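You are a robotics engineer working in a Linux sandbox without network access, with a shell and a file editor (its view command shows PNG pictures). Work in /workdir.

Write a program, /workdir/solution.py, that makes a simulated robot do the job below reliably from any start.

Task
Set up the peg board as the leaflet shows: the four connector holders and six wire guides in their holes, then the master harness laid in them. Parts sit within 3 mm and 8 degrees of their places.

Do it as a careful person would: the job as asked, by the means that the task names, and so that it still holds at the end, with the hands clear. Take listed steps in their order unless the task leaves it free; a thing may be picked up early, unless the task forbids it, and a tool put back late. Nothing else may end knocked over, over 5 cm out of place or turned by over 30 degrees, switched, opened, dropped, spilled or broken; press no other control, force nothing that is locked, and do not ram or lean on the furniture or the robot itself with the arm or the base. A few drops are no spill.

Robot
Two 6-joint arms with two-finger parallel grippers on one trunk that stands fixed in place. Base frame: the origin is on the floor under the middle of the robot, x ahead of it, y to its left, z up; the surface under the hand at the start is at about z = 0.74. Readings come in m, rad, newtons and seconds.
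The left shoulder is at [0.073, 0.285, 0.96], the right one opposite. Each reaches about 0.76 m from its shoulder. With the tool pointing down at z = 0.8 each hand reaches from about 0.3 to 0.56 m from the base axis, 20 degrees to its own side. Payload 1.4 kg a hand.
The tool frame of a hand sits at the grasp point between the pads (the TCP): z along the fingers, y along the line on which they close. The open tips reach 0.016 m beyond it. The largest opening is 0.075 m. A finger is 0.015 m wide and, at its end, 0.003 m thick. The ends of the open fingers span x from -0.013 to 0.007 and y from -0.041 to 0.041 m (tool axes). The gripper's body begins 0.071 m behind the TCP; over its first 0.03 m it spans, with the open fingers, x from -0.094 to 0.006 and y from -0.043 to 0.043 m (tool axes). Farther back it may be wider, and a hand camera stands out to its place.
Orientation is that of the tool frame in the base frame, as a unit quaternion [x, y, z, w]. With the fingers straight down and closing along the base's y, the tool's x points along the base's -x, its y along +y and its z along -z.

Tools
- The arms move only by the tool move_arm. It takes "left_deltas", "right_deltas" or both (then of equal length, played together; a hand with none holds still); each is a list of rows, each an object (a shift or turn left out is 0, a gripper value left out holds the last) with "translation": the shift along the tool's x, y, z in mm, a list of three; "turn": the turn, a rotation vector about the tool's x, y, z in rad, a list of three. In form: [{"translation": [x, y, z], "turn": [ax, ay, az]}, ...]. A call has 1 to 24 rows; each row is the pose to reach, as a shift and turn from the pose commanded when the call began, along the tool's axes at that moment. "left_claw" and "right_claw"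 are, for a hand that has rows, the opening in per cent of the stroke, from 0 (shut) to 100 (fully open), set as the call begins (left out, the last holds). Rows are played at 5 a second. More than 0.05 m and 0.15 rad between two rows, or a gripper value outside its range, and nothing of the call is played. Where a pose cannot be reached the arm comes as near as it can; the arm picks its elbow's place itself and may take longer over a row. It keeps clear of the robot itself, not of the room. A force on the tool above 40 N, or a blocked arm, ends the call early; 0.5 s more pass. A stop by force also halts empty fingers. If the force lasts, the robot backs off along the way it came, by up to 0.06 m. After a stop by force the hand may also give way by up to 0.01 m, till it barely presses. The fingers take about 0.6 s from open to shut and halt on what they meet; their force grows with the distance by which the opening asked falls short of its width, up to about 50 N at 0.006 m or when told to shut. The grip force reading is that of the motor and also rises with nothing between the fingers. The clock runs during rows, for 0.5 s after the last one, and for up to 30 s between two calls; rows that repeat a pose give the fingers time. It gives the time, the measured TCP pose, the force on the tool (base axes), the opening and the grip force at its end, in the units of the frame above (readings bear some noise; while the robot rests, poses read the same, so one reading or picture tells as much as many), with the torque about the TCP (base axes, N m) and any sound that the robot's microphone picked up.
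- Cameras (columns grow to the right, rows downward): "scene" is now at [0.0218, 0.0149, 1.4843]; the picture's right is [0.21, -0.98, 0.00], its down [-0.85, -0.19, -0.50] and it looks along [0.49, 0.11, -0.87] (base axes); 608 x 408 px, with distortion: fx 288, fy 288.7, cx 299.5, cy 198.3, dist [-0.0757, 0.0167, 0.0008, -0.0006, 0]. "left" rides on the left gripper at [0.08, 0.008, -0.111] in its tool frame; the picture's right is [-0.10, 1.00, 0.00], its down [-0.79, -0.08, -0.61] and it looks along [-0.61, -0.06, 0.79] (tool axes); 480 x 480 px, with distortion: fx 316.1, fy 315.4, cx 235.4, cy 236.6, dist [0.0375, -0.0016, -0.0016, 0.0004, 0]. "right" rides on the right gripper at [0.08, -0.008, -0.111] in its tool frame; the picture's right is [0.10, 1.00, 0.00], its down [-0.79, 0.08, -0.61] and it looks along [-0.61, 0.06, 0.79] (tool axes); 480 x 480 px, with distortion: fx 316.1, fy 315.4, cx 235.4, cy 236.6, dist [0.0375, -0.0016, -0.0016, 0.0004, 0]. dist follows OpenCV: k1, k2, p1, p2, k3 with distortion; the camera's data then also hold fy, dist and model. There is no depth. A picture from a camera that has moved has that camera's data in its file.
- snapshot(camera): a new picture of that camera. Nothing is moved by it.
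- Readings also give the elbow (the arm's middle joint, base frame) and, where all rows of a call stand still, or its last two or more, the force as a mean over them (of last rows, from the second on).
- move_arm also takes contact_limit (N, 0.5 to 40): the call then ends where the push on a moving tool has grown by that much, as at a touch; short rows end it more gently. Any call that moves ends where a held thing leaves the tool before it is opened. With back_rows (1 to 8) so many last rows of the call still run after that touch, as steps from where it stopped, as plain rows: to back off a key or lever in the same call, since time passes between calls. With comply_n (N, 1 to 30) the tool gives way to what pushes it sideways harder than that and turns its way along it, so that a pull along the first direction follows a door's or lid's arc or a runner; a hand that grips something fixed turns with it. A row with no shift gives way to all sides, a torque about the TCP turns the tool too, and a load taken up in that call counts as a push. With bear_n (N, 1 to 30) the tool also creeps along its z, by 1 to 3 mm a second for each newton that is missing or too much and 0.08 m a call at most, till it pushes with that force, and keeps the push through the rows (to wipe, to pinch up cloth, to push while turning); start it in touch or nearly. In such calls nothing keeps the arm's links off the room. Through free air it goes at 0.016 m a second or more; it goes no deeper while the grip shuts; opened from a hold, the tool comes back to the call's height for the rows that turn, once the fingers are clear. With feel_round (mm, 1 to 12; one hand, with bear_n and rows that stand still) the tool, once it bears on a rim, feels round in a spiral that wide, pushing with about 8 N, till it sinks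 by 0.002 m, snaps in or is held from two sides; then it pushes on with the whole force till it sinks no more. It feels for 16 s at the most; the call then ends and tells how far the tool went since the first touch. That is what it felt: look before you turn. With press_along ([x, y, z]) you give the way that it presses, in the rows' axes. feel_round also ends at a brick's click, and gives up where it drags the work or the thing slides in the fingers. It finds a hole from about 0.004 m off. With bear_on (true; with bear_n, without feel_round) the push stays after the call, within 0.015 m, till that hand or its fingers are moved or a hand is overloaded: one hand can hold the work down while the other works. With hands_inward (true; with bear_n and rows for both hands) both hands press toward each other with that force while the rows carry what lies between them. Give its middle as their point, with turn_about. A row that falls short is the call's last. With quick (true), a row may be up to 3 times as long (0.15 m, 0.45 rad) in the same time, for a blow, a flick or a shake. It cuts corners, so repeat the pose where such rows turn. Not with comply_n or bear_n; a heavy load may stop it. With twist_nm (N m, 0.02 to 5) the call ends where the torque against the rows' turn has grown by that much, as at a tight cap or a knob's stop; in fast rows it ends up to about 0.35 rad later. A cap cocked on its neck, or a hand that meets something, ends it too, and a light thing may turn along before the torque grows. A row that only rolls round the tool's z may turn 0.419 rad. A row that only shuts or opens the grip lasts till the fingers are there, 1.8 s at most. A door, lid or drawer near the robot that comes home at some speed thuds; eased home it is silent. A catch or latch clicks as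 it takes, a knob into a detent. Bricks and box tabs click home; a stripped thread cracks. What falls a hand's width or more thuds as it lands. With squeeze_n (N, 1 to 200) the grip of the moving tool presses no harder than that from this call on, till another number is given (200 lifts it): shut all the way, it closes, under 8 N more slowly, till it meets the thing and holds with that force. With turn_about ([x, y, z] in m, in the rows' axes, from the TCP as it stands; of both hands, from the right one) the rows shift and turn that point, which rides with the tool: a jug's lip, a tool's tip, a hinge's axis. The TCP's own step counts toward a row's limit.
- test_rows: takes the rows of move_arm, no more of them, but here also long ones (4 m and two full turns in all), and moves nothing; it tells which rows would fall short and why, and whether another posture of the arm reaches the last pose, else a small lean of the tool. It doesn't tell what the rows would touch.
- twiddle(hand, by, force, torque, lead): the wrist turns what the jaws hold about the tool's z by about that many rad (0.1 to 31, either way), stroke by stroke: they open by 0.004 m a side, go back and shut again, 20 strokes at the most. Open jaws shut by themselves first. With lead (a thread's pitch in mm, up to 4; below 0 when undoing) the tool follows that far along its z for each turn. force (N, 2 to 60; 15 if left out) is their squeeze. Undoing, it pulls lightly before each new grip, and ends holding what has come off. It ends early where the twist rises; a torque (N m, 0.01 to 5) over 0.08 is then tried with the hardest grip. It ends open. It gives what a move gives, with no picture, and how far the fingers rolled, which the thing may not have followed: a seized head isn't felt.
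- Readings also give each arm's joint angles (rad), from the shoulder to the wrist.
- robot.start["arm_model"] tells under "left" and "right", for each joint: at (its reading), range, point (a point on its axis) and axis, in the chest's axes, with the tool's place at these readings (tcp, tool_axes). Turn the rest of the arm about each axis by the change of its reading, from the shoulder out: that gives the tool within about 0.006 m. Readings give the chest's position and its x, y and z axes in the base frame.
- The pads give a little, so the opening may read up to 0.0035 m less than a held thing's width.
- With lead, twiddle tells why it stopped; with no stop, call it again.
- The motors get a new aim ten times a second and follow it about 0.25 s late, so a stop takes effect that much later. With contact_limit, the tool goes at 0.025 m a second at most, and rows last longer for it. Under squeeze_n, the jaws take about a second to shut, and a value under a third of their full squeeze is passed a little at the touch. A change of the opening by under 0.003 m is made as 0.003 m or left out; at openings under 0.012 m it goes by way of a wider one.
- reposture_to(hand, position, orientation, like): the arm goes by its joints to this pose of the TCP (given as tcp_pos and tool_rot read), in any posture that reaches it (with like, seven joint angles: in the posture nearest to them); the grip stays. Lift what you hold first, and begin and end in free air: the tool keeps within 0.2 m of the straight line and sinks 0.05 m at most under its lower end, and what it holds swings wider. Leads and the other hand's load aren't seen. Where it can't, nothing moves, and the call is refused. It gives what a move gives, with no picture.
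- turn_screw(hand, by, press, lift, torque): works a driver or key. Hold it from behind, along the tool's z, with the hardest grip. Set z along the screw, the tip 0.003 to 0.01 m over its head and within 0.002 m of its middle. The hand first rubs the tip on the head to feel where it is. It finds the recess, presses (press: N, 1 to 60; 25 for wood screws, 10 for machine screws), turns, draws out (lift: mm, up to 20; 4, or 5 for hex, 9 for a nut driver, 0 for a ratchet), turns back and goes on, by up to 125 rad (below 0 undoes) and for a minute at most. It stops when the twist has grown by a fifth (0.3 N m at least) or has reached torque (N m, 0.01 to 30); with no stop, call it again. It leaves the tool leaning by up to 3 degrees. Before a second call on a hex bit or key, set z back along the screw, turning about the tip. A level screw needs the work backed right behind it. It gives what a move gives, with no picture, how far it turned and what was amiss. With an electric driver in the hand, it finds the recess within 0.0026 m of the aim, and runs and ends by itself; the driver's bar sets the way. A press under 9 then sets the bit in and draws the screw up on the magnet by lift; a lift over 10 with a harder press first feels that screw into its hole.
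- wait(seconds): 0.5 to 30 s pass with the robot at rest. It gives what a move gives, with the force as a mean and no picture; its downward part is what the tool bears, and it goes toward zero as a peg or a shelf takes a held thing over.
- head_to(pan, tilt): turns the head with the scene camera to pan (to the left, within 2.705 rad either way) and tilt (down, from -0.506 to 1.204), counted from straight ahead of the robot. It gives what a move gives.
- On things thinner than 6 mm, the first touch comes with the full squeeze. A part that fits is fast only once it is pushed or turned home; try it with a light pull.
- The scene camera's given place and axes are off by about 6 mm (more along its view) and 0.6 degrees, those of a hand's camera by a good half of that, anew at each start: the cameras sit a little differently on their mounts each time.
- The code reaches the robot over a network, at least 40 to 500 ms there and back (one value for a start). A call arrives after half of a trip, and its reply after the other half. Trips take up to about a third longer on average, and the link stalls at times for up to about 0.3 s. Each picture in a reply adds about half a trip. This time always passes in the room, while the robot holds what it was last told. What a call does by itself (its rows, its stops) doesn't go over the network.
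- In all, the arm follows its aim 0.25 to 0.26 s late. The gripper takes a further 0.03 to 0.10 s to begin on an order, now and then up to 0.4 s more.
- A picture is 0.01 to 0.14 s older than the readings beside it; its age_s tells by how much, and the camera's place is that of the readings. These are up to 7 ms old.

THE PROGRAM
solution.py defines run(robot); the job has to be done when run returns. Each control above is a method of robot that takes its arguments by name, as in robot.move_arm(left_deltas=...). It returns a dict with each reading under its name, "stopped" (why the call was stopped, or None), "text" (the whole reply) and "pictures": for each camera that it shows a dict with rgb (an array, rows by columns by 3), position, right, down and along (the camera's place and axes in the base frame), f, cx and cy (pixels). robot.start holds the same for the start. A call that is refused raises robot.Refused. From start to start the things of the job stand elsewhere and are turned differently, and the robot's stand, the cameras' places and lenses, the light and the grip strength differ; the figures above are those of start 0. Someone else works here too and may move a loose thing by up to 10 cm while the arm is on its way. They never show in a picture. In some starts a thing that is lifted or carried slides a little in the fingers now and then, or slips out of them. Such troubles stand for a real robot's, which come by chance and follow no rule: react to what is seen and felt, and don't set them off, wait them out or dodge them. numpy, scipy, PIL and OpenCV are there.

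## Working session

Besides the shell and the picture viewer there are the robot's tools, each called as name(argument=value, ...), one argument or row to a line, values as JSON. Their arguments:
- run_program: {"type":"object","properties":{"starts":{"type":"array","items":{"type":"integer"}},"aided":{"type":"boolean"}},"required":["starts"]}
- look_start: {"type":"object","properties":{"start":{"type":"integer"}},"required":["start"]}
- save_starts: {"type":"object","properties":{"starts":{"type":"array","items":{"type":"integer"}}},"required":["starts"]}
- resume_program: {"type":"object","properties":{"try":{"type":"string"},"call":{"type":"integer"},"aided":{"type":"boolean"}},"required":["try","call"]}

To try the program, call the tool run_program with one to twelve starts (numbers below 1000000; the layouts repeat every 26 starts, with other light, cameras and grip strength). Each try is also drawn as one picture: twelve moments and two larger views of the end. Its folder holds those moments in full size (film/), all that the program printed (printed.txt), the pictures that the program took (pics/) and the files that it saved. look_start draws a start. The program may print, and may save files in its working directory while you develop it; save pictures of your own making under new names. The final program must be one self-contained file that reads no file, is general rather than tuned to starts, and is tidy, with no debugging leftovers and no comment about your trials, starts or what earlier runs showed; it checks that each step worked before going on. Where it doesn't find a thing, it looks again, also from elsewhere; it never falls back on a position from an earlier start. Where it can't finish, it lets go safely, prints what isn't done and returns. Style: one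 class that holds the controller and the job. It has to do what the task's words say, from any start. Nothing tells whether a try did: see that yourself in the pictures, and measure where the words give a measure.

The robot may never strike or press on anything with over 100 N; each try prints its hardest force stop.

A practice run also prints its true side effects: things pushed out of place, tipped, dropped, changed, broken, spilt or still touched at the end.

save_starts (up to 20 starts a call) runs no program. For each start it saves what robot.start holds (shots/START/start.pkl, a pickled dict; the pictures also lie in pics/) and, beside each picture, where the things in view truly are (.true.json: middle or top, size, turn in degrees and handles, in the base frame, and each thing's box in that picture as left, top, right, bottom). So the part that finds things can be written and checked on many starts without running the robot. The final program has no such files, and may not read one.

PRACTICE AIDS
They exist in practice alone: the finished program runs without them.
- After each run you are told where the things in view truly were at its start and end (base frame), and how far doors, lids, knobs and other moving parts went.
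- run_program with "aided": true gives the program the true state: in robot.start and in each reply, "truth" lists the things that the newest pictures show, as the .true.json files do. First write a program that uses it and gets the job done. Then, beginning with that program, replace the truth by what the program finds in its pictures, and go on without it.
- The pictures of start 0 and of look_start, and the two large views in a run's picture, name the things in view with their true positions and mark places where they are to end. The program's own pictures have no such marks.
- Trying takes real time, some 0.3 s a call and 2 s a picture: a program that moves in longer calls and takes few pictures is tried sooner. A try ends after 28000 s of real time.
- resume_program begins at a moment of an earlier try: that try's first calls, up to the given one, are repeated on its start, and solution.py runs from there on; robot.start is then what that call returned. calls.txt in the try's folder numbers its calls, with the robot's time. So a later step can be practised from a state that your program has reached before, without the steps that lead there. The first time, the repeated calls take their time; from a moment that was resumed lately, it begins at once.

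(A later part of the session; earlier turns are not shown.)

View /tmp/a.png

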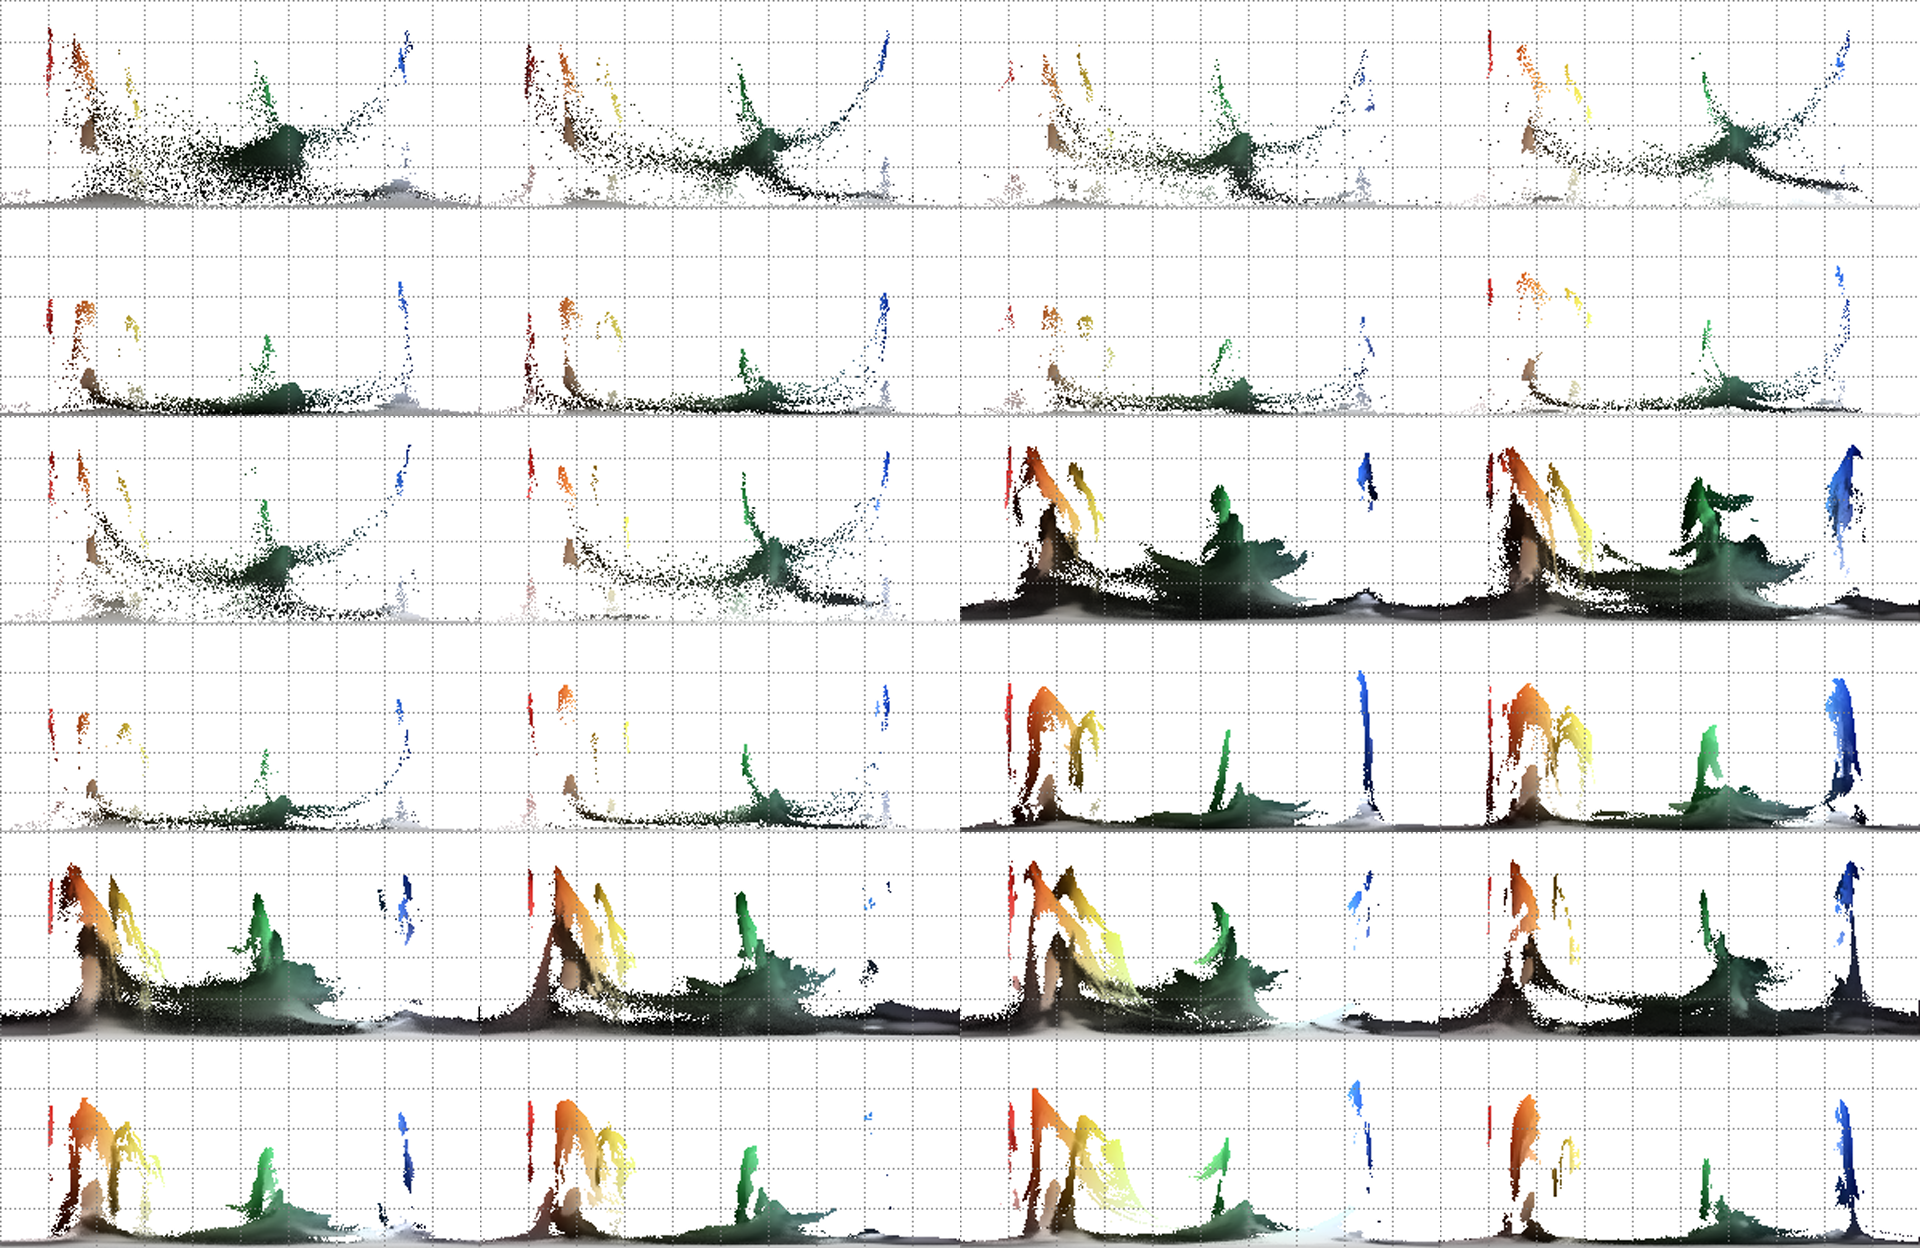

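```bash
cd /workdir/dev; ls -la . src; cat build.py; cat src/00_head.py
```

```text
.:
total 200
drwxr-xr-x 5 agent agent  4096 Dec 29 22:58 .
drwxr-xr-x 7 agent agent  4096 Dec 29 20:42 ..
drwxr-xr-x 2 agent agent  4096 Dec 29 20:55 __pycache__
-rw-r--r-- 1 agent agent   364 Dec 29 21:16 build.py
-rw-r--r-- 1 agent agent  3767 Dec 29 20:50 cal.py
-rw-r--r-- 1 agent agent  2290 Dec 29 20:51 cal2.py
-rw-r--r-- 1 agent agent   714 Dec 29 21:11 cal3.py
-rw-r--r-- 1 agent agent  2421 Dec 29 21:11 cal4.py
-rw-r--r-- 1 agent agent 37376 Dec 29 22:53 core.py
-rw-r--r-- 1 agent agent  2744 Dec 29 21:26 dv.py
-rw-r--r-- 1 agent agent  2607 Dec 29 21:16 exp1.py
-rw-r--r-- 1 agent agent  3959 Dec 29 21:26 exp2.py
-rw-r--r-- 1 agent agent  1497 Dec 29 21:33 exp3.py
-rw-r--r-- 1 agent agent  5394 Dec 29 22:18 exp4.py
-rw-r--r-- 1 agent agent  6534 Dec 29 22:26 exp5.py
-rw-r--r-- 1 agent agent   575 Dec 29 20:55 fr.py
-rw-r--r-- 1 agent agent  1412 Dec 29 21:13 fr2.py
-rw-r--r-- 1 agent agent  1392 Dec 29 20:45 k0.py
-rw-r--r-- 1 agent agent  2696 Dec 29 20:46 kin.py
-rw-r--r-- 1 agent agent   861 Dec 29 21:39 plot.py
-rw-r--r-- 1 agent agent  1835 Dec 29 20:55 rec.py
-rw-r--r-- 1 agent agent  1465 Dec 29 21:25 spy.py
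drwxr-xr-x 2 agent agent  4096 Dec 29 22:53 src
drwxr-xr-x 2 agent agent  4096 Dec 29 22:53 src_old1
-rw-r--r-- 1 agent agent  1595 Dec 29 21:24 t1.py
-rw-r--r-- 1 agent agent   496 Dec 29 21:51 t10.py
-rw-r--r-- 1 agent agent  1319 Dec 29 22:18 t11.py
-rw-r--r-- 1 agent agent  1249 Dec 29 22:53 t12.py
-rw-r--r-- 1 agent agent  1690 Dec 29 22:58 t13.py
-rw-r--r-- 1 agent agent  1282 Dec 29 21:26 t2.py
-rw-r--r-- 1 agent agent   936 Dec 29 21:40 t3.py
-rw-r--r-- 1 agent agent   872 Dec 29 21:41 t4.py
-rw-r--r-- 1 agent agent  5074 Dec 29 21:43 t5.py
-rw-r--r-- 1 agent agent  3108 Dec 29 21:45 t6.py
-rw-r--r-- 1 agent agent   627 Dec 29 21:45 t7.py
-rw-r--r-- 1 agent agent   623 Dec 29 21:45 t8.py
-rw-r--r-- 1 agent agent  1302 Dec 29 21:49 t9.py
-rw-r--r-- 1 agent agent   919 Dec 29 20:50 util.py

src:
total 56
drwxr-xr-x 2 agent agent  4096 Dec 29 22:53 .
drwxr-xr-x 5 agent agent  4096 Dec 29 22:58 ..
-rw-r--r-- 1 agent agent  9568 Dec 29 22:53 00_head.py
-rw-r--r-- 1 agent agent 10285 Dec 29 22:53 10_shapes.py
-rw-r--r-- 1 agent agent   777 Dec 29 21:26 30_class.py
-rw-r--r-- 1 agent agent  5367 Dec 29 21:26 31_arm.py
-rw-r--r-- 1 agent agent 11379 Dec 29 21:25 32_board.py
import glob, sys
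parts=[open(f).read() for f in sorted(glob.glob('/workdir/dev/src/*.py'))]
core=''.join(parts)
open('/workdir/dev/core.py','w').write(core)
if len(sys.argv)>1:
    extra=''.join(open('/workdir/dev/'+f).read() for f in sys.argv[1:])
    open('/workdir/solution.py','w').write(core+'\n'+extra)
else:
    open('/workdir/solution.py','w').write(core)
"""Sets up the harness peg board: four connector holders, six wire guides, then the master harness.

All places are kept in a world frame that is tied to the board. The board's holes serve as a
calibration target for the arms, parts are found by fitting their shapes to the hand cameras'
pictures, and a grasp planner turns lying parts upright, by way of a spare hole where needed.
"""
import itertools

import cv2
import numpy as np
from scipy.spatial import ConvexHull, cKDTree
from scipy.spatial.transform import Rotation

cv2.setNumThreads(1)

HANDS = ("right", "left")
SIDE = {"right": 1.0, "left": -1.0}
EX, EY, EZ = np.eye(3)
DOWN = np.diag([-1.0, 1.0, -1.0])

# The arm: joint ranges, the TCP as seen from the wrist's centre, and the posture out of the way.
JOINT_LOW = np.array([-1.9, -1.535, 0.035, -1.535, 0.035, -2.059])
JOINT_HIGH = np.array([1.9, 2.059, 3.054, 1.535, 3.106, 2.059])
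WRIST_TO_TCP = np.array([0.044, 0.0, 0.1663])
PARKED = np.array([-1.15, -0.05, 1.7, 1.3, np.pi / 2, 0.0])
FRICTION_LEAD = np.array([0.005, 0.016, 0.014, 0.011, 0.011, 0.009])
JOINT_STEP = np.array([0.0007, 0.0006, 0.0006, 0.001, 0.001, 0.002])
FULL_OPENING = 0.075
OPEN_FINGERTIPS = np.array([[0.0063, -0.039, 0.0144], [0.0063, 0.039, 0.0144]])

# Spread of the arm's unknown errors: joint zeros, camera mount, arm base, sag, play, gear ratio.
CALIBRATION_SPREAD = np.r_[0.01, 0.015, 0.015, 0.04, 0.04, 0.04, [0.015] * 3, [0.004] * 3,
                           [0.015] * 3, [0.012] * 3, 1e-6, 0.0012, 0.0008, 0.006, 0.004, 0.002,
                           0.002, 0.001, 0.0007, 0.0007, 0.0007, 0.0007, [0.004] * 6]
CALIBRATION_MEAN = np.r_[np.zeros(18), 0.0, 0.001, 0.0, 0.01, 0.001, 0.001,
                         -0.0036, -0.001, -0.0002, -0.0008, -0.001, -0.001, np.zeros(6)]

# The board: its holes are named by column letter and row number, as printed on it.
BENCH_Z = 0.739
BOARD_Z = 0.76
PITCH = 0.05
HOLE_NAMES = [c + r for r in "12345" for c in "ABCDEFG"]
HOLE_GRID = np.array([[(r - 2) * PITCH, (3 - c) * PITCH, 0.0] for r in range(5) for c in range(7)])


def unit(v):
    v = np.asarray(v, float)
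    return v / np.maximum(np.linalg.norm(v, axis=-1, keepdims=True), 1e-12)


def turn(vector):
    """Rotation matrices of rotation vectors."""
    vector = np.array(vector, float)
    return Rotation.from_rotvec(vector.reshape(-1, 3)).as_matrix().reshape(vector.shape[:-1] + (3, 3))


def turn_vector(matrix):
    matrix = np.array(matrix, float)
    return Rotation.from_matrix(matrix.reshape(-1, 3, 3)).as_rotvec().reshape(matrix.shape[:-2] + (3,))


def about(axis, angle):
    """Rotation matrices about the coordinate axis with this index."""
    angle = np.asarray(angle, float)
    i, j = (axis + 1) % 3, (axis + 2) % 3
    out = np.zeros(angle.shape + (3, 3))
    out[..., axis, axis] = 1.0
    out[..., i, i] = out[..., j, j] = np.cos(angle)
    out[..., j, i] = np.sin(angle)
    out[..., i, j] = -out[..., j, i]
    return out


def frame(position=(0.0, 0.0, 0.0), rotation=np.eye(3)):
    position, rotation = np.asarray(position, float), np.asarray(rotation, float)
    out = np.zeros(np.broadcast_shapes(position.shape[:-1], rotation.shape[:-2]) + (4, 4))
    out[..., :3, :3], out[..., :3, 3], out[..., 3, 3] = rotation, position, 1.0
    return out


def invert(pose):
    back = np.swapaxes(pose[..., :3, :3], -1, -2)
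    return frame(-(back @ pose[..., :3, 3:])[..., 0], back)


def nudge(step):
    """The pose of a step given as rotation vector and shift."""
    step = np.asarray(step, float)
    return frame(step[..., 3:], turn(step[..., :3]))


def step_between(a, b):
    """The step, in the axes of pose a, that leads to pose b."""
    delta = invert(a) @ b
    return np.concatenate([turn_vector(delta[..., :3, :3]), delta[..., :3, 3]], -1)


def carry(pose, points):
    """Points given in the frame of a pose (or of each of several), in the outer frame."""
    return np.asarray(points) @ np.swapaxes(pose[..., :3, :3], -1, -2) + pose[..., None, :3, 3]


def shifted(pose, shift):
    return frame(shift) @ pose


def arm_chain(hand, q):
    """Tool pose, and a point on and the direction of each joint's axis, at joint angles q."""
    q, side = np.asarray(q, float), SIDE[hand]
    plane = about(2, side * q[..., 0])
    upper = plane @ about(1, q[..., 1])
    fore = upper @ about(1, q[..., 2] - np.pi / 2)
    wrist = fore @ about(1, q[..., 3] - np.pi / 2)
    tool = wrist @ about(0, side * (np.pi / 2 - q[..., 4])) @ about(2, -side * q[..., 5]) @ DOWN
    root = np.array([0.06, -0.3 * side, 0.96]) + 0.0 * plane[..., 0]
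    shoulder = root + 0.02 * plane[..., 0]
    elbow = shoulder + 0.264 * upper[..., 2]
    knuckle = elbow + fore @ [0.245, 0.0, 0.06]
    centre = knuckle - 0.074 * wrist[..., 2]
    points = np.stack([root, shoulder, elbow, knuckle, centre, centre], -2)
    across = plane[..., 1]
    axes = np.stack([side * plane[..., 2], across, across, across, -side * wrist[..., 0], side * tool[..., 2]], -2)
    return frame(centre + tool @ WRIST_TO_TCP, tool), points, axes


def arm_jacobian(hand, q):
    tool, points, axes = arm_chain(hand, q)
    return np.vstack([np.cross(axes, tool[:3, 3] - points).T, axes.T])


def arm_joints(hand, tool):
    """Joint angles, elbow up, for tool poses; beyond the reach the elbow's angle leaves its range."""
    side, rotation = SIDE[hand], tool[..., :3, :3]
    centre = tool[..., :3, 3] - rotation @ WRIST_TO_TCP - [0.06, -0.3 * side, 0.96]
    heading = np.arctan2(centre[..., 1], centre[..., 0])
    local = about(2, -heading) @ rotation
    sway = np.arcsin(np.clip(-local[..., 1, 2], -1, 1))
    pitch = np.arctan2(-local[..., 0, 2], -local[..., 2, 2])
    rest = about(0, sway) @ about(1, -pitch) @ local @ DOWN
    roll = -np.arctan2(rest[..., 1, 0], rest[..., 0, 0])
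    out = np.hypot(centre[..., 0], centre[..., 1]) - 0.02 + 0.074 * np.sin(pitch)
    up = centre[..., 2] + 0.074 * np.cos(pitch)
    upper, fore = 0.264, np.hypot(0.245, 0.06)
    cosine = (out ** 2 + up ** 2 - upper ** 2 - fore ** 2) / (2 * upper * fore)
    bend = np.arccos(np.clip(cosine, -1, 1))
    q1 = np.arctan2(out, up) - np.arctan2(fore * np.sin(bend), upper + fore * np.cos(bend))
    q2 = bend + np.arctan2(0.06, 0.245)
    q3 = (pitch - q1 - q2) % (2 * np.pi) - np.pi
    return np.stack([side * heading, q1, np.where(cosine > 1, -1.0, q2), q3, np.pi / 2 + side * sway, side * roll], -1)


def joint_room(q):
    """How far postures are from the joints' limits and from a stretched elbow, in rad."""
    room = np.minimum(q - JOINT_LOW, JOINT_HIGH - q).min(-1)
    return np.minimum(room, (q[..., 2] - 0.4) / 2)


def joint_loads(tool, points, axes):
    """The torque that the arm's weight puts on each joint."""
    p = np.moveaxis(points, -2, 0)
    masses = [(1, 1.4, (p[1] + p[2]) / 2), (2, 1.0, (p[2] + p[3]) / 2), (3, 0.45, (p[3] + p[4]) / 2),
              (4, 0.4, p[4]), (5, 0.7, carry(tool, [[-0.035, 0.0, -0.09]])[..., 0, :])]
    loads = np.zeros(points.shape[:-1])
    for link, mass, centre in masses:
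        lever = centre[..., None, :] - points
        torque = 9.81 * mass * (lever[..., 0] * axes[..., 1] - lever[..., 1] * axes[..., 0])
        loads += torque * (np.arange(6) <= link)
    return loads


def camera_mount(hand):
    side = SIDE[hand]
    along = unit([-0.6091, 0.0597 * side, 0.7909])
    right = unit([0.0975 * side, 0.9952, 0.0])
    down = unit(np.cross(along, right))
    return frame([0.0804, -0.008 * side, -0.111], np.array([np.cross(down, along), down, along]).T)


def calibrated_tool(hand, q, drive, errors):
    """Where the tool truly is at joint readings q, with the joints driven in directions drive."""
    zero, base, sag, play, ratio = (errors[..., i:i + 6] for i in (0, 12, 18, 24, 30))
    true_q = q + zero + sag * joint_loads(*arm_chain(hand, q)) + play * drive + ratio * (q - [0, 0.4, 1.6, 0.9, 1.57, 0])
    pivot = frame([0.4, -0.1 * SIDE[hand], BOARD_Z])
    return pivot @ nudge(base) @ invert(pivot) @ arm_chain(hand, true_q)[0]


def calibrated_mount(hand, errors):
    return camera_mount(hand) @ nudge(errors[..., 6:12])


def project(lens, points):
    """Pixels of points that are given in the camera's frame."""
    depth = np.maximum(points[..., 2], 0.01)
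    x, y = points[..., 0] / depth, points[..., 1] / depth
    k1, k2, p1, p2 = lens["dist"][:4]
    r2 = np.minimum(x * x + y * y, 3.0)
    gain = 1 + k1 * r2 + k2 * r2 * r2
    return np.stack([lens["f"] * (x * gain + 2 * p1 * x * y + p2 * (r2 + 2 * x * x)) + lens["cx"],
                     lens["fy"] * (y * gain + p1 * (r2 + 2 * y * y) + 2 * p2 * x * y) + lens["cy"]], -1)


def pixels_of(view, points):
    return project(view, carry(invert(view["pose"]), points))


def sight_lines(lens, pixels):
    """Directions, in the camera's frame, in which these pixels look."""
    matrix = np.array([[lens["f"], 0, lens["cx"]], [0, lens["fy"], lens["cy"]], [0, 0, 1.0]])
    flat = cv2.undistortPoints(np.array(pixels, float).reshape(-1, 1, 2), matrix, np.array(lens["dist"], float))
    return np.c_[flat.reshape(-1, 2), np.ones(len(flat))]


def points_at_height(view, pixels, height):
    lines = sight_lines(view, pixels) @ view["pose"][:3, :3].T
    origin = view["pose"][:3, 3]
    return origin + lines * ((height - origin[2]) / np.minimum(lines[:, 2], -1e-3))[:, None]


def sample(image, pixels):
    """Values of a picture at fractional pixels; pixels has the shape (rows, columns, 2)."""
    return cv2.remap(image, np.ascontiguousarray(pixels, np.float32), None, cv2.INTER_LINEAR,
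                     borderMode=cv2.BORDER_REPLICATE)
```

```bash
cd /workdir/dev; cat src/10_shapes.py; cat src/30_class.py src/31_arm.py
```

```text
def box(x, y, z):
    return np.array(list(itertools.product(x, y, z)), float)


def bevelled(x, y, z, bevel=0.0011):
    outer = np.array([x, y, z], float)
    inner = outer + [bevel, -bevel]
    return np.vstack([box(*np.where(np.arange(3)[:, None] == i, outer, inner)) for i in range(3)])


def wall(span, outside, thickness, top, chamfer):
    """A wall along x on a part's body, with its inner top edge chamfered."""
    profile = [(0, BODY), (thickness, BODY), (thickness, top - chamfer), (0.001, top), (0, top)]
    return np.array([[x, outside - inward, z] for x in span for inward, z in profile])


def cable(start, end):
    """A straight, level run of the harness."""
    across = np.cross(EZ, unit(np.subtract(end, start).tolist() + [0.0]))
    ring = [CABLE_RADIUS * (np.cos(a) * across + np.sin(a) * EZ) for a in np.arange(12) * np.pi / 6]
    return np.array([np.r_[point, CABLE_HEIGHT] + offset for point in (start, end) for offset in ring])


def face_planes(corners):
    equations = ConvexHull(corners).equations
    return equations[np.unique(equations.round(5), axis=0, return_index=True)[1]]


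def block(corners, pose=np.eye(4)):
    """The box round these corners, as its pose and half its size."""
    low, high = corners.min(0), corners.max(0)
    return pose @ frame((low + high) / 2), (high - low) / 2


def block_planes(pose, half):
    return np.c_[np.vstack([np.eye(3), -np.eye(3)]), -np.tile(half, 2)] @ invert(pose)


def solid(pieces, spacing=0.0015):
    """A shape made of convex pieces: their corners and face planes, and points along their edges."""
    edges = []
    for corners in pieces:
        hull = ConvexHull(corners)
        for i, j in ((i, j) for i, row in enumerate(hull.neighbors) for j in row if j > i):
            first, second = hull.equations[[i, j], :3]
            if first @ second < 0.9999:
                a, b = corners[np.intersect1d(hull.simplices[i], hull.simplices[j])]
                count = int(np.linalg.norm(b - a) / spacing)
                edges += [[a + (b - a) * (k + 0.5) / count, unit(b - a), first, second] for k in range(count)]
    corners = np.vstack(pieces)
    return {"pieces": pieces, "planes": [face_planes(piece) for piece in pieces], "edges": np.array(edges),
            "corners": corners, "middle": (corners.min(0) + corners.max(0)) / 2}


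def crosses(pieces, starts, ends):
    """Which of these line segments pass through any of these convex pieces, given by their planes."""
    hit = np.zeros(len(starts), bool)
    for planes in pieces:
        height, slope = planes[:, :3] @ starts.T + planes[:, 3:] + 5e-5, planes[:, :3] @ (ends - starts).T
        reach = -height / np.where(np.abs(slope) < 1e-9, 1e-9, slope)
        enter, leave = np.where(slope <= -1e-9, reach, 0.0).max(0), np.where(slope > -1e-9, reach, 1.0).min(0)
        hit |= np.minimum(leave, 1.0) > np.maximum(enter, 0.0)
    return hit


def visible_edges(shape, eye, outline):
    """Edge points that are seen from eye, in the shape's frame, and the way across each edge; or its outline alone."""
    points, tangents, first, second = np.moveaxis(shape["edges"], 1, 0)
    sight = unit(eye - points)
    facing = (first * sight).sum(1) > 0, (second * sight).sum(1) > 0
    keep = facing[0] ^ facing[1] if outline else facing[0] | facing[1]
    points, sight, across = points[keep], sight[keep], unit(np.cross(tangents, sight))[keep]
    across *= np.sign((across * (first + second)[keep]).sum(1) + 1e-9)[:, None]
    keep = ~crosses(shape["planes"], points + (0.0005 * across - 0.1 * sight if outline else 0.001 * sight), eye)
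    return points[keep], across[keep]


def clearance(centres, radii, blocks, limit=0.02):
    """The least gap between each set of spheres and any of the blocks, up to a limit."""
    flat, radii = centres.reshape(-1, 3), np.broadcast_to(radii, centres.shape[:-1]).ravel()
    gaps = np.full(len(flat), limit)
    low, high = np.ascontiguousarray(flat.T - radii - limit), np.ascontiguousarray(flat.T + radii + limit)
    lowest, highest = low.min(1, initial=9.0), high.max(1, initial=-9.0)
    for pose, half in blocks:
        middle, reach = pose[:3, 3], np.abs(pose[:3, :3]) @ half
        if (lowest < middle + reach).all() and (highest > middle - reach).all():
            near = np.flatnonzero(((low < (middle + reach)[:, None]) & (high > (middle - reach)[:, None])).all(0))
            beyond = np.abs((flat[near] - middle) @ pose[:3, :3]) - half
            distance = np.linalg.norm(np.maximum(beyond, 0), axis=1) + np.minimum(beyond.max(1), 0)
            gaps[near] = np.minimum(gaps[near], distance - radii[near])
    return gaps.reshape(centres.shape[:-1]).min(-1)


# The parts: the origin is where the peg meets the body, the peg points along -z, the wire runs along x.
BODY = PEG_LENGTH = 0.014
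PEG_TIP = np.array([[0.0, 0.0, -PEG_LENGTH]])
PEG = np.vstack([box((-0.005, 0.005), (-0.005, 0.005), (0.001, -0.0115)), box((-0.003, 0.003), (-0.003, 0.003), (-PEG_LENGTH,))])
PRONG = wall((-0.005, 0.005), 0.014, 0.005, 0.042, 0.006)
SIDE_WALL = wall((-0.016, 0.016), 0.017, 0.004, 0.028, 0.0055)
BACK_WALL = wall((-0.017, 0.017), 0.02, 0.004, 0.028, 0.0055) @ about(2, np.pi / 2).T
GUIDE = solid([PEG, bevelled((-0.008, 0.008), (-0.014, 0.014), (0, BODY)), PRONG, PRONG * [1, -1, 1]])
HOLDER = solid([PEG, bevelled((-0.02, 0.016), (-0.017, 0.017), (0, BODY)), SIDE_WALL, SIDE_WALL * [1, -1, 1], BACK_WALL])

# The harness: the origin is under the middle of its trunk, x runs from the blue to the red connector.
CABLE_RADIUS, CABLE_HEIGHT = 0.0055, 0.007
CABLES = solid([cable((-0.13, 0.0), (0.13, 0.0)), cable((-0.05, 0.0), (-0.05, 0.08)),
                cable((0.05, 0.0), (0.05, -0.085)), cable((0.065, -0.1), (0.13, -0.1))], 0.003)
CONNECTORS = {colour: solid([bevelled((x - dx, x + dx), (y - dy, y + dy), (0, 0.014))])
              for colour, x, y, dx, dy in (("blue", -0.15, 0.0, 0.013, 0.01), ("red", 0.15, 0.0, 0.013, 0.01),
                                           ("yellow", -0.05, 0.1, 0.01, 0.013), ("green", 0.15, -0.1, 0.013, 0.01))}
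HARNESS = solid(CABLES["pieces"] + [shape["corners"] for shape in CONNECTORS.values()], 0.01)
SHAPES = {"guide": GUIDE, "holder": HOLDER, "harness": HARNESS}

# What the leaflet shows: each part's colour, its hole, and the way its wire leaves, in quarter turns.
LAYOUT = [("blue", "A3", 3), ("red", "G3", 1), ("yellow", "C5", 2), ("green", "G1", 1), ("orange", "B3", 1),
          ("orange", "D3", 1), ("orange", "F3", 1), ("orange", "F1", 1), ("orange", "C4", 0), ("orange", "E2", 0)]
COLOURS = ("blue", "red", "yellow", "green", "orange")
HARNESS_SEAT = frame([0.0, 0.0, BODY], about(2, -np.pi / 2))

# The bench, in the frame of the board that is bolted to it: top, board, bolts, lip, walls, bin and spools.
BENCH = BENCH_Z - BOARD_Z
FURNITURE = [box((-0.19, 0.5), (-0.64, 0.64), (-0.06, BENCH)), box((-0.13, 0.13), (-0.18, 0.18), (-0.06, 0.0)),
             *(box((x - 0.006, x + 0.006), (y - 0.006, y + 0.006), (0.0, 0.005)) for x in (-0.122, 0.122) for y in (-0.172, 0.172)),
             box((-0.19, -0.18), (-0.64, 0.64), (-0.06, BENCH + 0.005)), box((0.485, 0.55), (-0.7, 0.7), (-0.06, 0.14)),
             box((-0.195, 0.5), (-0.68, -0.623), (-0.06, 0.14)), box((-0.195, 0.5), (0.623, 0.68), (-0.06, 0.14)),
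             box((0.3, 0.48), (-0.61, -0.45), (-0.06, 0.065)), box((0.37, 0.49), (0.37, 0.62), (-0.06, 0.06))]
PLATFORM = box((-0.2, 0.162), (-0.44, 0.44), (0.78, 0.875))
STAND = box((-0.148, 0.148), (-0.075, 0.075), (BENCH, -0.001))
STAND_HOLES = box((-0.12, -0.06, 0.0, 0.06, 0.12), (-0.04, 0.04), (-0.001,))
LEAFLET = box((-0.006, 0.08), (-0.218, 0.218), (-0.01, 0.31))
LEAFLET_LEAN = frame([0.0, 0.0, BENCH], about(1, np.radians(22)))

# A finger, from its tip to its root: height along the tool's z, x of its back, thickness.
FINGER = np.array([[0.0155, -0.008, 0.003], [0.003, -0.017, 0.0063], [-0.009, -0.026, 0.0093], [-0.026, -0.04, 0.0145],
                   [-0.038, -0.055, 0.02], [-0.046, -0.072, 0.023], [-0.051, -0.094, 0.023], [-0.066, -0.094, 0.025]])
FINGER_FRONT = 0.007
FINGER_PLANES = [face_planes(np.array([[x, y, z] for z, back, thick in rows for x in (back, FINGER_FRONT) for y in (0, thick)]))
                 for rows in (FINGER[:4], FINGER[3:])]
PALM = box((-0.1, 0.012), (-0.07, 0.07), (-0.1, -0.06))


def finger_spheres():
    """Small spheres on the surface of a finger whose pad lies in y = 0; their radii are a safety margin."""
    rows = []
    for z in (0.0155, 0.011, 0.006, 0.001, -0.005, -0.012, -0.02, -0.029, -0.038, -0.046, -0.051, -0.064):
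        back, thick = (np.interp(-z, -FINGER[:, 0], FINGER[:, i]) for i in (1, 2))
        line = np.linspace(back, FINGER_FRONT, int((FINGER_FRONT - back) / (0.005 + 0.12 * (0.016 - z))) + 2)
        rows += [[x, y, z, 0.0005 + 0.03 * (0.016 - z)] for y, xs in ((thick, line), (0.0, line if z > -0.015 else line[[0, -1]])) for x in xs]
    return np.array(rows)


FINGER_SPHERES = finger_spheres()
HAND_SPHERES = np.array([[x, y, -0.08, 0.014] for x in (-0.087, -0.058, -0.03, -0.001) for y in (-0.035, 0.0, 0.035)]
                        + [[-0.044, 0.0, z, 0.037] for z in (-0.11, -0.14, -0.17)]
                        + [[x, 0.0, -0.125, 0.018] for x in (0.0, 0.03, 0.06)] + [[0.087, y, -0.119, 0.021] for y in (-0.008, 0.008)])


def gripper_spheres(opening):
    """Centres, in the tool's frame, and radii of spheres that stand for the gripper at each of these openings."""
    opening = np.asarray(opening, float)
    finger = FINGER_SPHERES[:, :3] + opening[..., None, None] * EY / 2
    palm = np.broadcast_to(HAND_SPHERES[:, :3], opening.shape + (len(HAND_SPHERES), 3))
    return np.concatenate([finger, finger * [1, -1, 1], palm], -2), np.r_[np.tile(FINGER_SPHERES[:, 3], 2), HAND_SPHERES[:, 3]]


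def arm_spheres(hand, q):
    """Centres and radii of spheres that stand for the forearm and the wrist."""
    _, points, axes = arm_chain(hand, q)
    elbow, knuckle, centre = points[..., 2, :], points[..., 3, :], points[..., 4, :]
    motor = centre - 0.055 * SIDE[hand] * axes[..., 4, :]
    return np.stack([centre, motor] + [knuckle + share * (elbow - knuckle) for share in (0.0, 0.25, 0.5, 0.75)], -2), 0.052


def blocks_of(kind, pose):
    return [block(piece, pose) for piece in SHAPES[kind]["pieces"]]

class Trouble(Exception):
    """A step did not work; the job looks again and plans anew."""


class PegBoardJob:
    """The controller of both arms and the job that they do."""

    def __init__(self, robot):
        self.robot = robot
        self.state = robot.start
        self.command = {hand: None for hand in HANDS}
        self.opening = {hand: FULL_OPENING for hand in HANDS}
        self.drive = {hand: np.zeros(6) for hand in HANDS}
        self.lead = {hand: np.array([FRICTION_LEAD, -FRICTION_LEAD]) for hand in HANDS}
        self.errors = {hand: CALIBRATION_MEAN.copy() for hand in HANDS}
        self.fixes = {hand: [] for hand in HANDS}
        self.mount = {hand: camera_mount(hand) for hand in HANDS}
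        self.fingertips = {}
        self.board = None

    # ---------------------------------------------------------------- the arms

    def call(self, control, **arguments):
        reply = getattr(self.robot, control)(**arguments)
        if "clock" in reply:
            self.state = reply
        return reply

    def joints(self, hand):
        """The joint readings, refined by the finer reading of the TCP."""
        q = np.delete(np.array(self.state[hand + "_joint angles"], float), 2)
        jacobian = arm_jacobian(hand, q)[:3]
        miss = np.array(self.state[hand + "_tcp_pos"]) - arm_chain(hand, q)[0][:3, 3]
        return q + jacobian.T @ np.linalg.solve(jacobian @ jacobian.T + 0.01 * np.eye(3), miss)

    def width(self, hand):
        return float(self.state[hand + "_width"])

    def tool_at(self, hand, q, drive=0.0):
        return calibrated_tool(hand, q, drive, self.errors[hand])

    def tool(self, hand):
        """The true pose of the tool in the world frame."""
        return self.tool_at(hand, self.joints(hand), self.drive[hand])

    def joints_for(self, hand, tool, drive=0.0, rounds=3):
        """The joint readings at which the tool truly has these poses."""
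        q = arm_joints(hand, tool)
        for _ in range(rounds):
            near = np.clip(q, JOINT_LOW + [0, 0, 0.25, 0, 0, 0], JOINT_HIGH)
            q = arm_joints(hand, tool @ invert(self.tool_at(hand, near, drive)) @ arm_chain(hand, near)[0])
        return q

    def take_command(self, hand):
        """Makes the commanded pose known by ordering the pose that the arm has; needs free air."""
        q = np.clip(self.joints(hand), JOINT_LOW + 0.01, JOINT_HIGH - 0.01)
        self.command[hand] = tool = arm_chain(hand, q)[0]
        try:
            self.call("reposture_to", hand=hand, position=tool[:3, 3].tolist(), like=np.insert(q, 2, 0.0).tolist(),
                      orientation=Rotation.from_matrix(tool[:3, :3]).as_quat().tolist())
        except self.robot.Refused:
            pass

    def play(self, hand, aims, **options):
        """Commands these joint angles, one a row; tells whether the arm was stopped or fell short."""
        poses = list(arm_chain(hand, np.clip(aims, JOINT_LOW + 0.002, JOINT_HIGH - 0.002))[0])
        path, last = [], self.command[hand]
        for pose in poses:
            step = step_between(last, pose)
            count = int(max(np.linalg.norm(step[:3]) / 0.14, np.linalg.norm(step[3:]) / 0.047)) + 1
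            path += [last @ nudge(step * (i + 1) / count) for i in range(count)]
            last = pose
        options[hand + "_claw"] = float(np.clip(100 * self.opening[hand] / FULL_OPENING, 0, 100))
        while path:
            count = min(len(path), 20)
            steps = step_between(self.command[hand], np.array(path[:count]))
            rows = [{"translation": (1000 * s[3:]).tolist(), "turn": s[:3].tolist()} for s in steps]
            before = self.joints(hand)
            reply = self.call("move_arm", **{hand + "_deltas": rows}, **options)
            self.command[hand], path = path[count - 1], path[count:]
            self.drive[hand] = np.clip(self.drive[hand] + (self.joints(hand) - before) / 0.003, -1, 1)
            if reply["stopped"] or "out of reach" in reply["text"]:
                self.command[hand] = arm_chain(hand, self.joints(hand))[0]
                return True
        return False

    def follow(self, hand, postures, rest=1, learn=False, **options):
        """Moves through postures with the command leading each joint by what its friction takes."""
        start = at = self.joints(hand)
        aim, way, aims = arm_joints(hand, self.command[hand]), np.zeros(6), []
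        for posture in np.array(postures, float).reshape(-1, 6):
            moving = np.abs(posture - at) > JOINT_STEP
            way, at = np.where(moving, np.sign(posture - at), way), np.where(moving, posture, at)
            aim = np.where(moving, posture + np.where(way > 0, *self.lead[hand]), aim)
            aims.append(aim)
        stopped = self.play(hand, np.array(aims + [aim] * rest), **options)
        if learn and not stopped:
            now = self.joints(hand)
            stuck = (now - start) * way < 0.0003
            change = np.clip(at - now + 0.15 * FRICTION_LEAD * way * stuck, -0.012, 0.012)
            self.lead[hand] = np.clip(self.lead[hand] + change * [way > 0, way < 0],
                                      [-0.5 * FRICTION_LEAD, -3 * FRICTION_LEAD], [3 * FRICTION_LEAD, 0.5 * FRICTION_LEAD])
        return stopped

    @staticmethod
    def joint_path(hand, corners, pace=1.0):
        """Postures, one a row, along straight lines in joint space; they ease in and out."""
        corners = np.array(corners, float)
        dense = np.vstack([np.linspace(a, b, 20, endpoint=False) for a, b in zip(corners, corners[1:])] + [corners[-1:]])
        poses = arm_chain(hand, dense)[0]
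        steps = step_between(poses[:-1], poses[1:])
        cost = np.maximum(np.linalg.norm(steps[:, :3], axis=1) / 0.125, np.linalg.norm(steps[:, 3:], axis=1) / 0.04)
        along = np.r_[0.0, np.cumsum(cost / pace + 1e-9)]
        count = int(along[-1]) + 3
        weights = np.minimum(1.0, np.minimum(0.5 * (np.arange(count) + 1), 0.33 * (count - np.arange(count))))
        marks = np.cumsum(weights) / weights.sum() * along[-1]
        return np.array([np.interp(marks, along, column) for column in dense.T]).T
```

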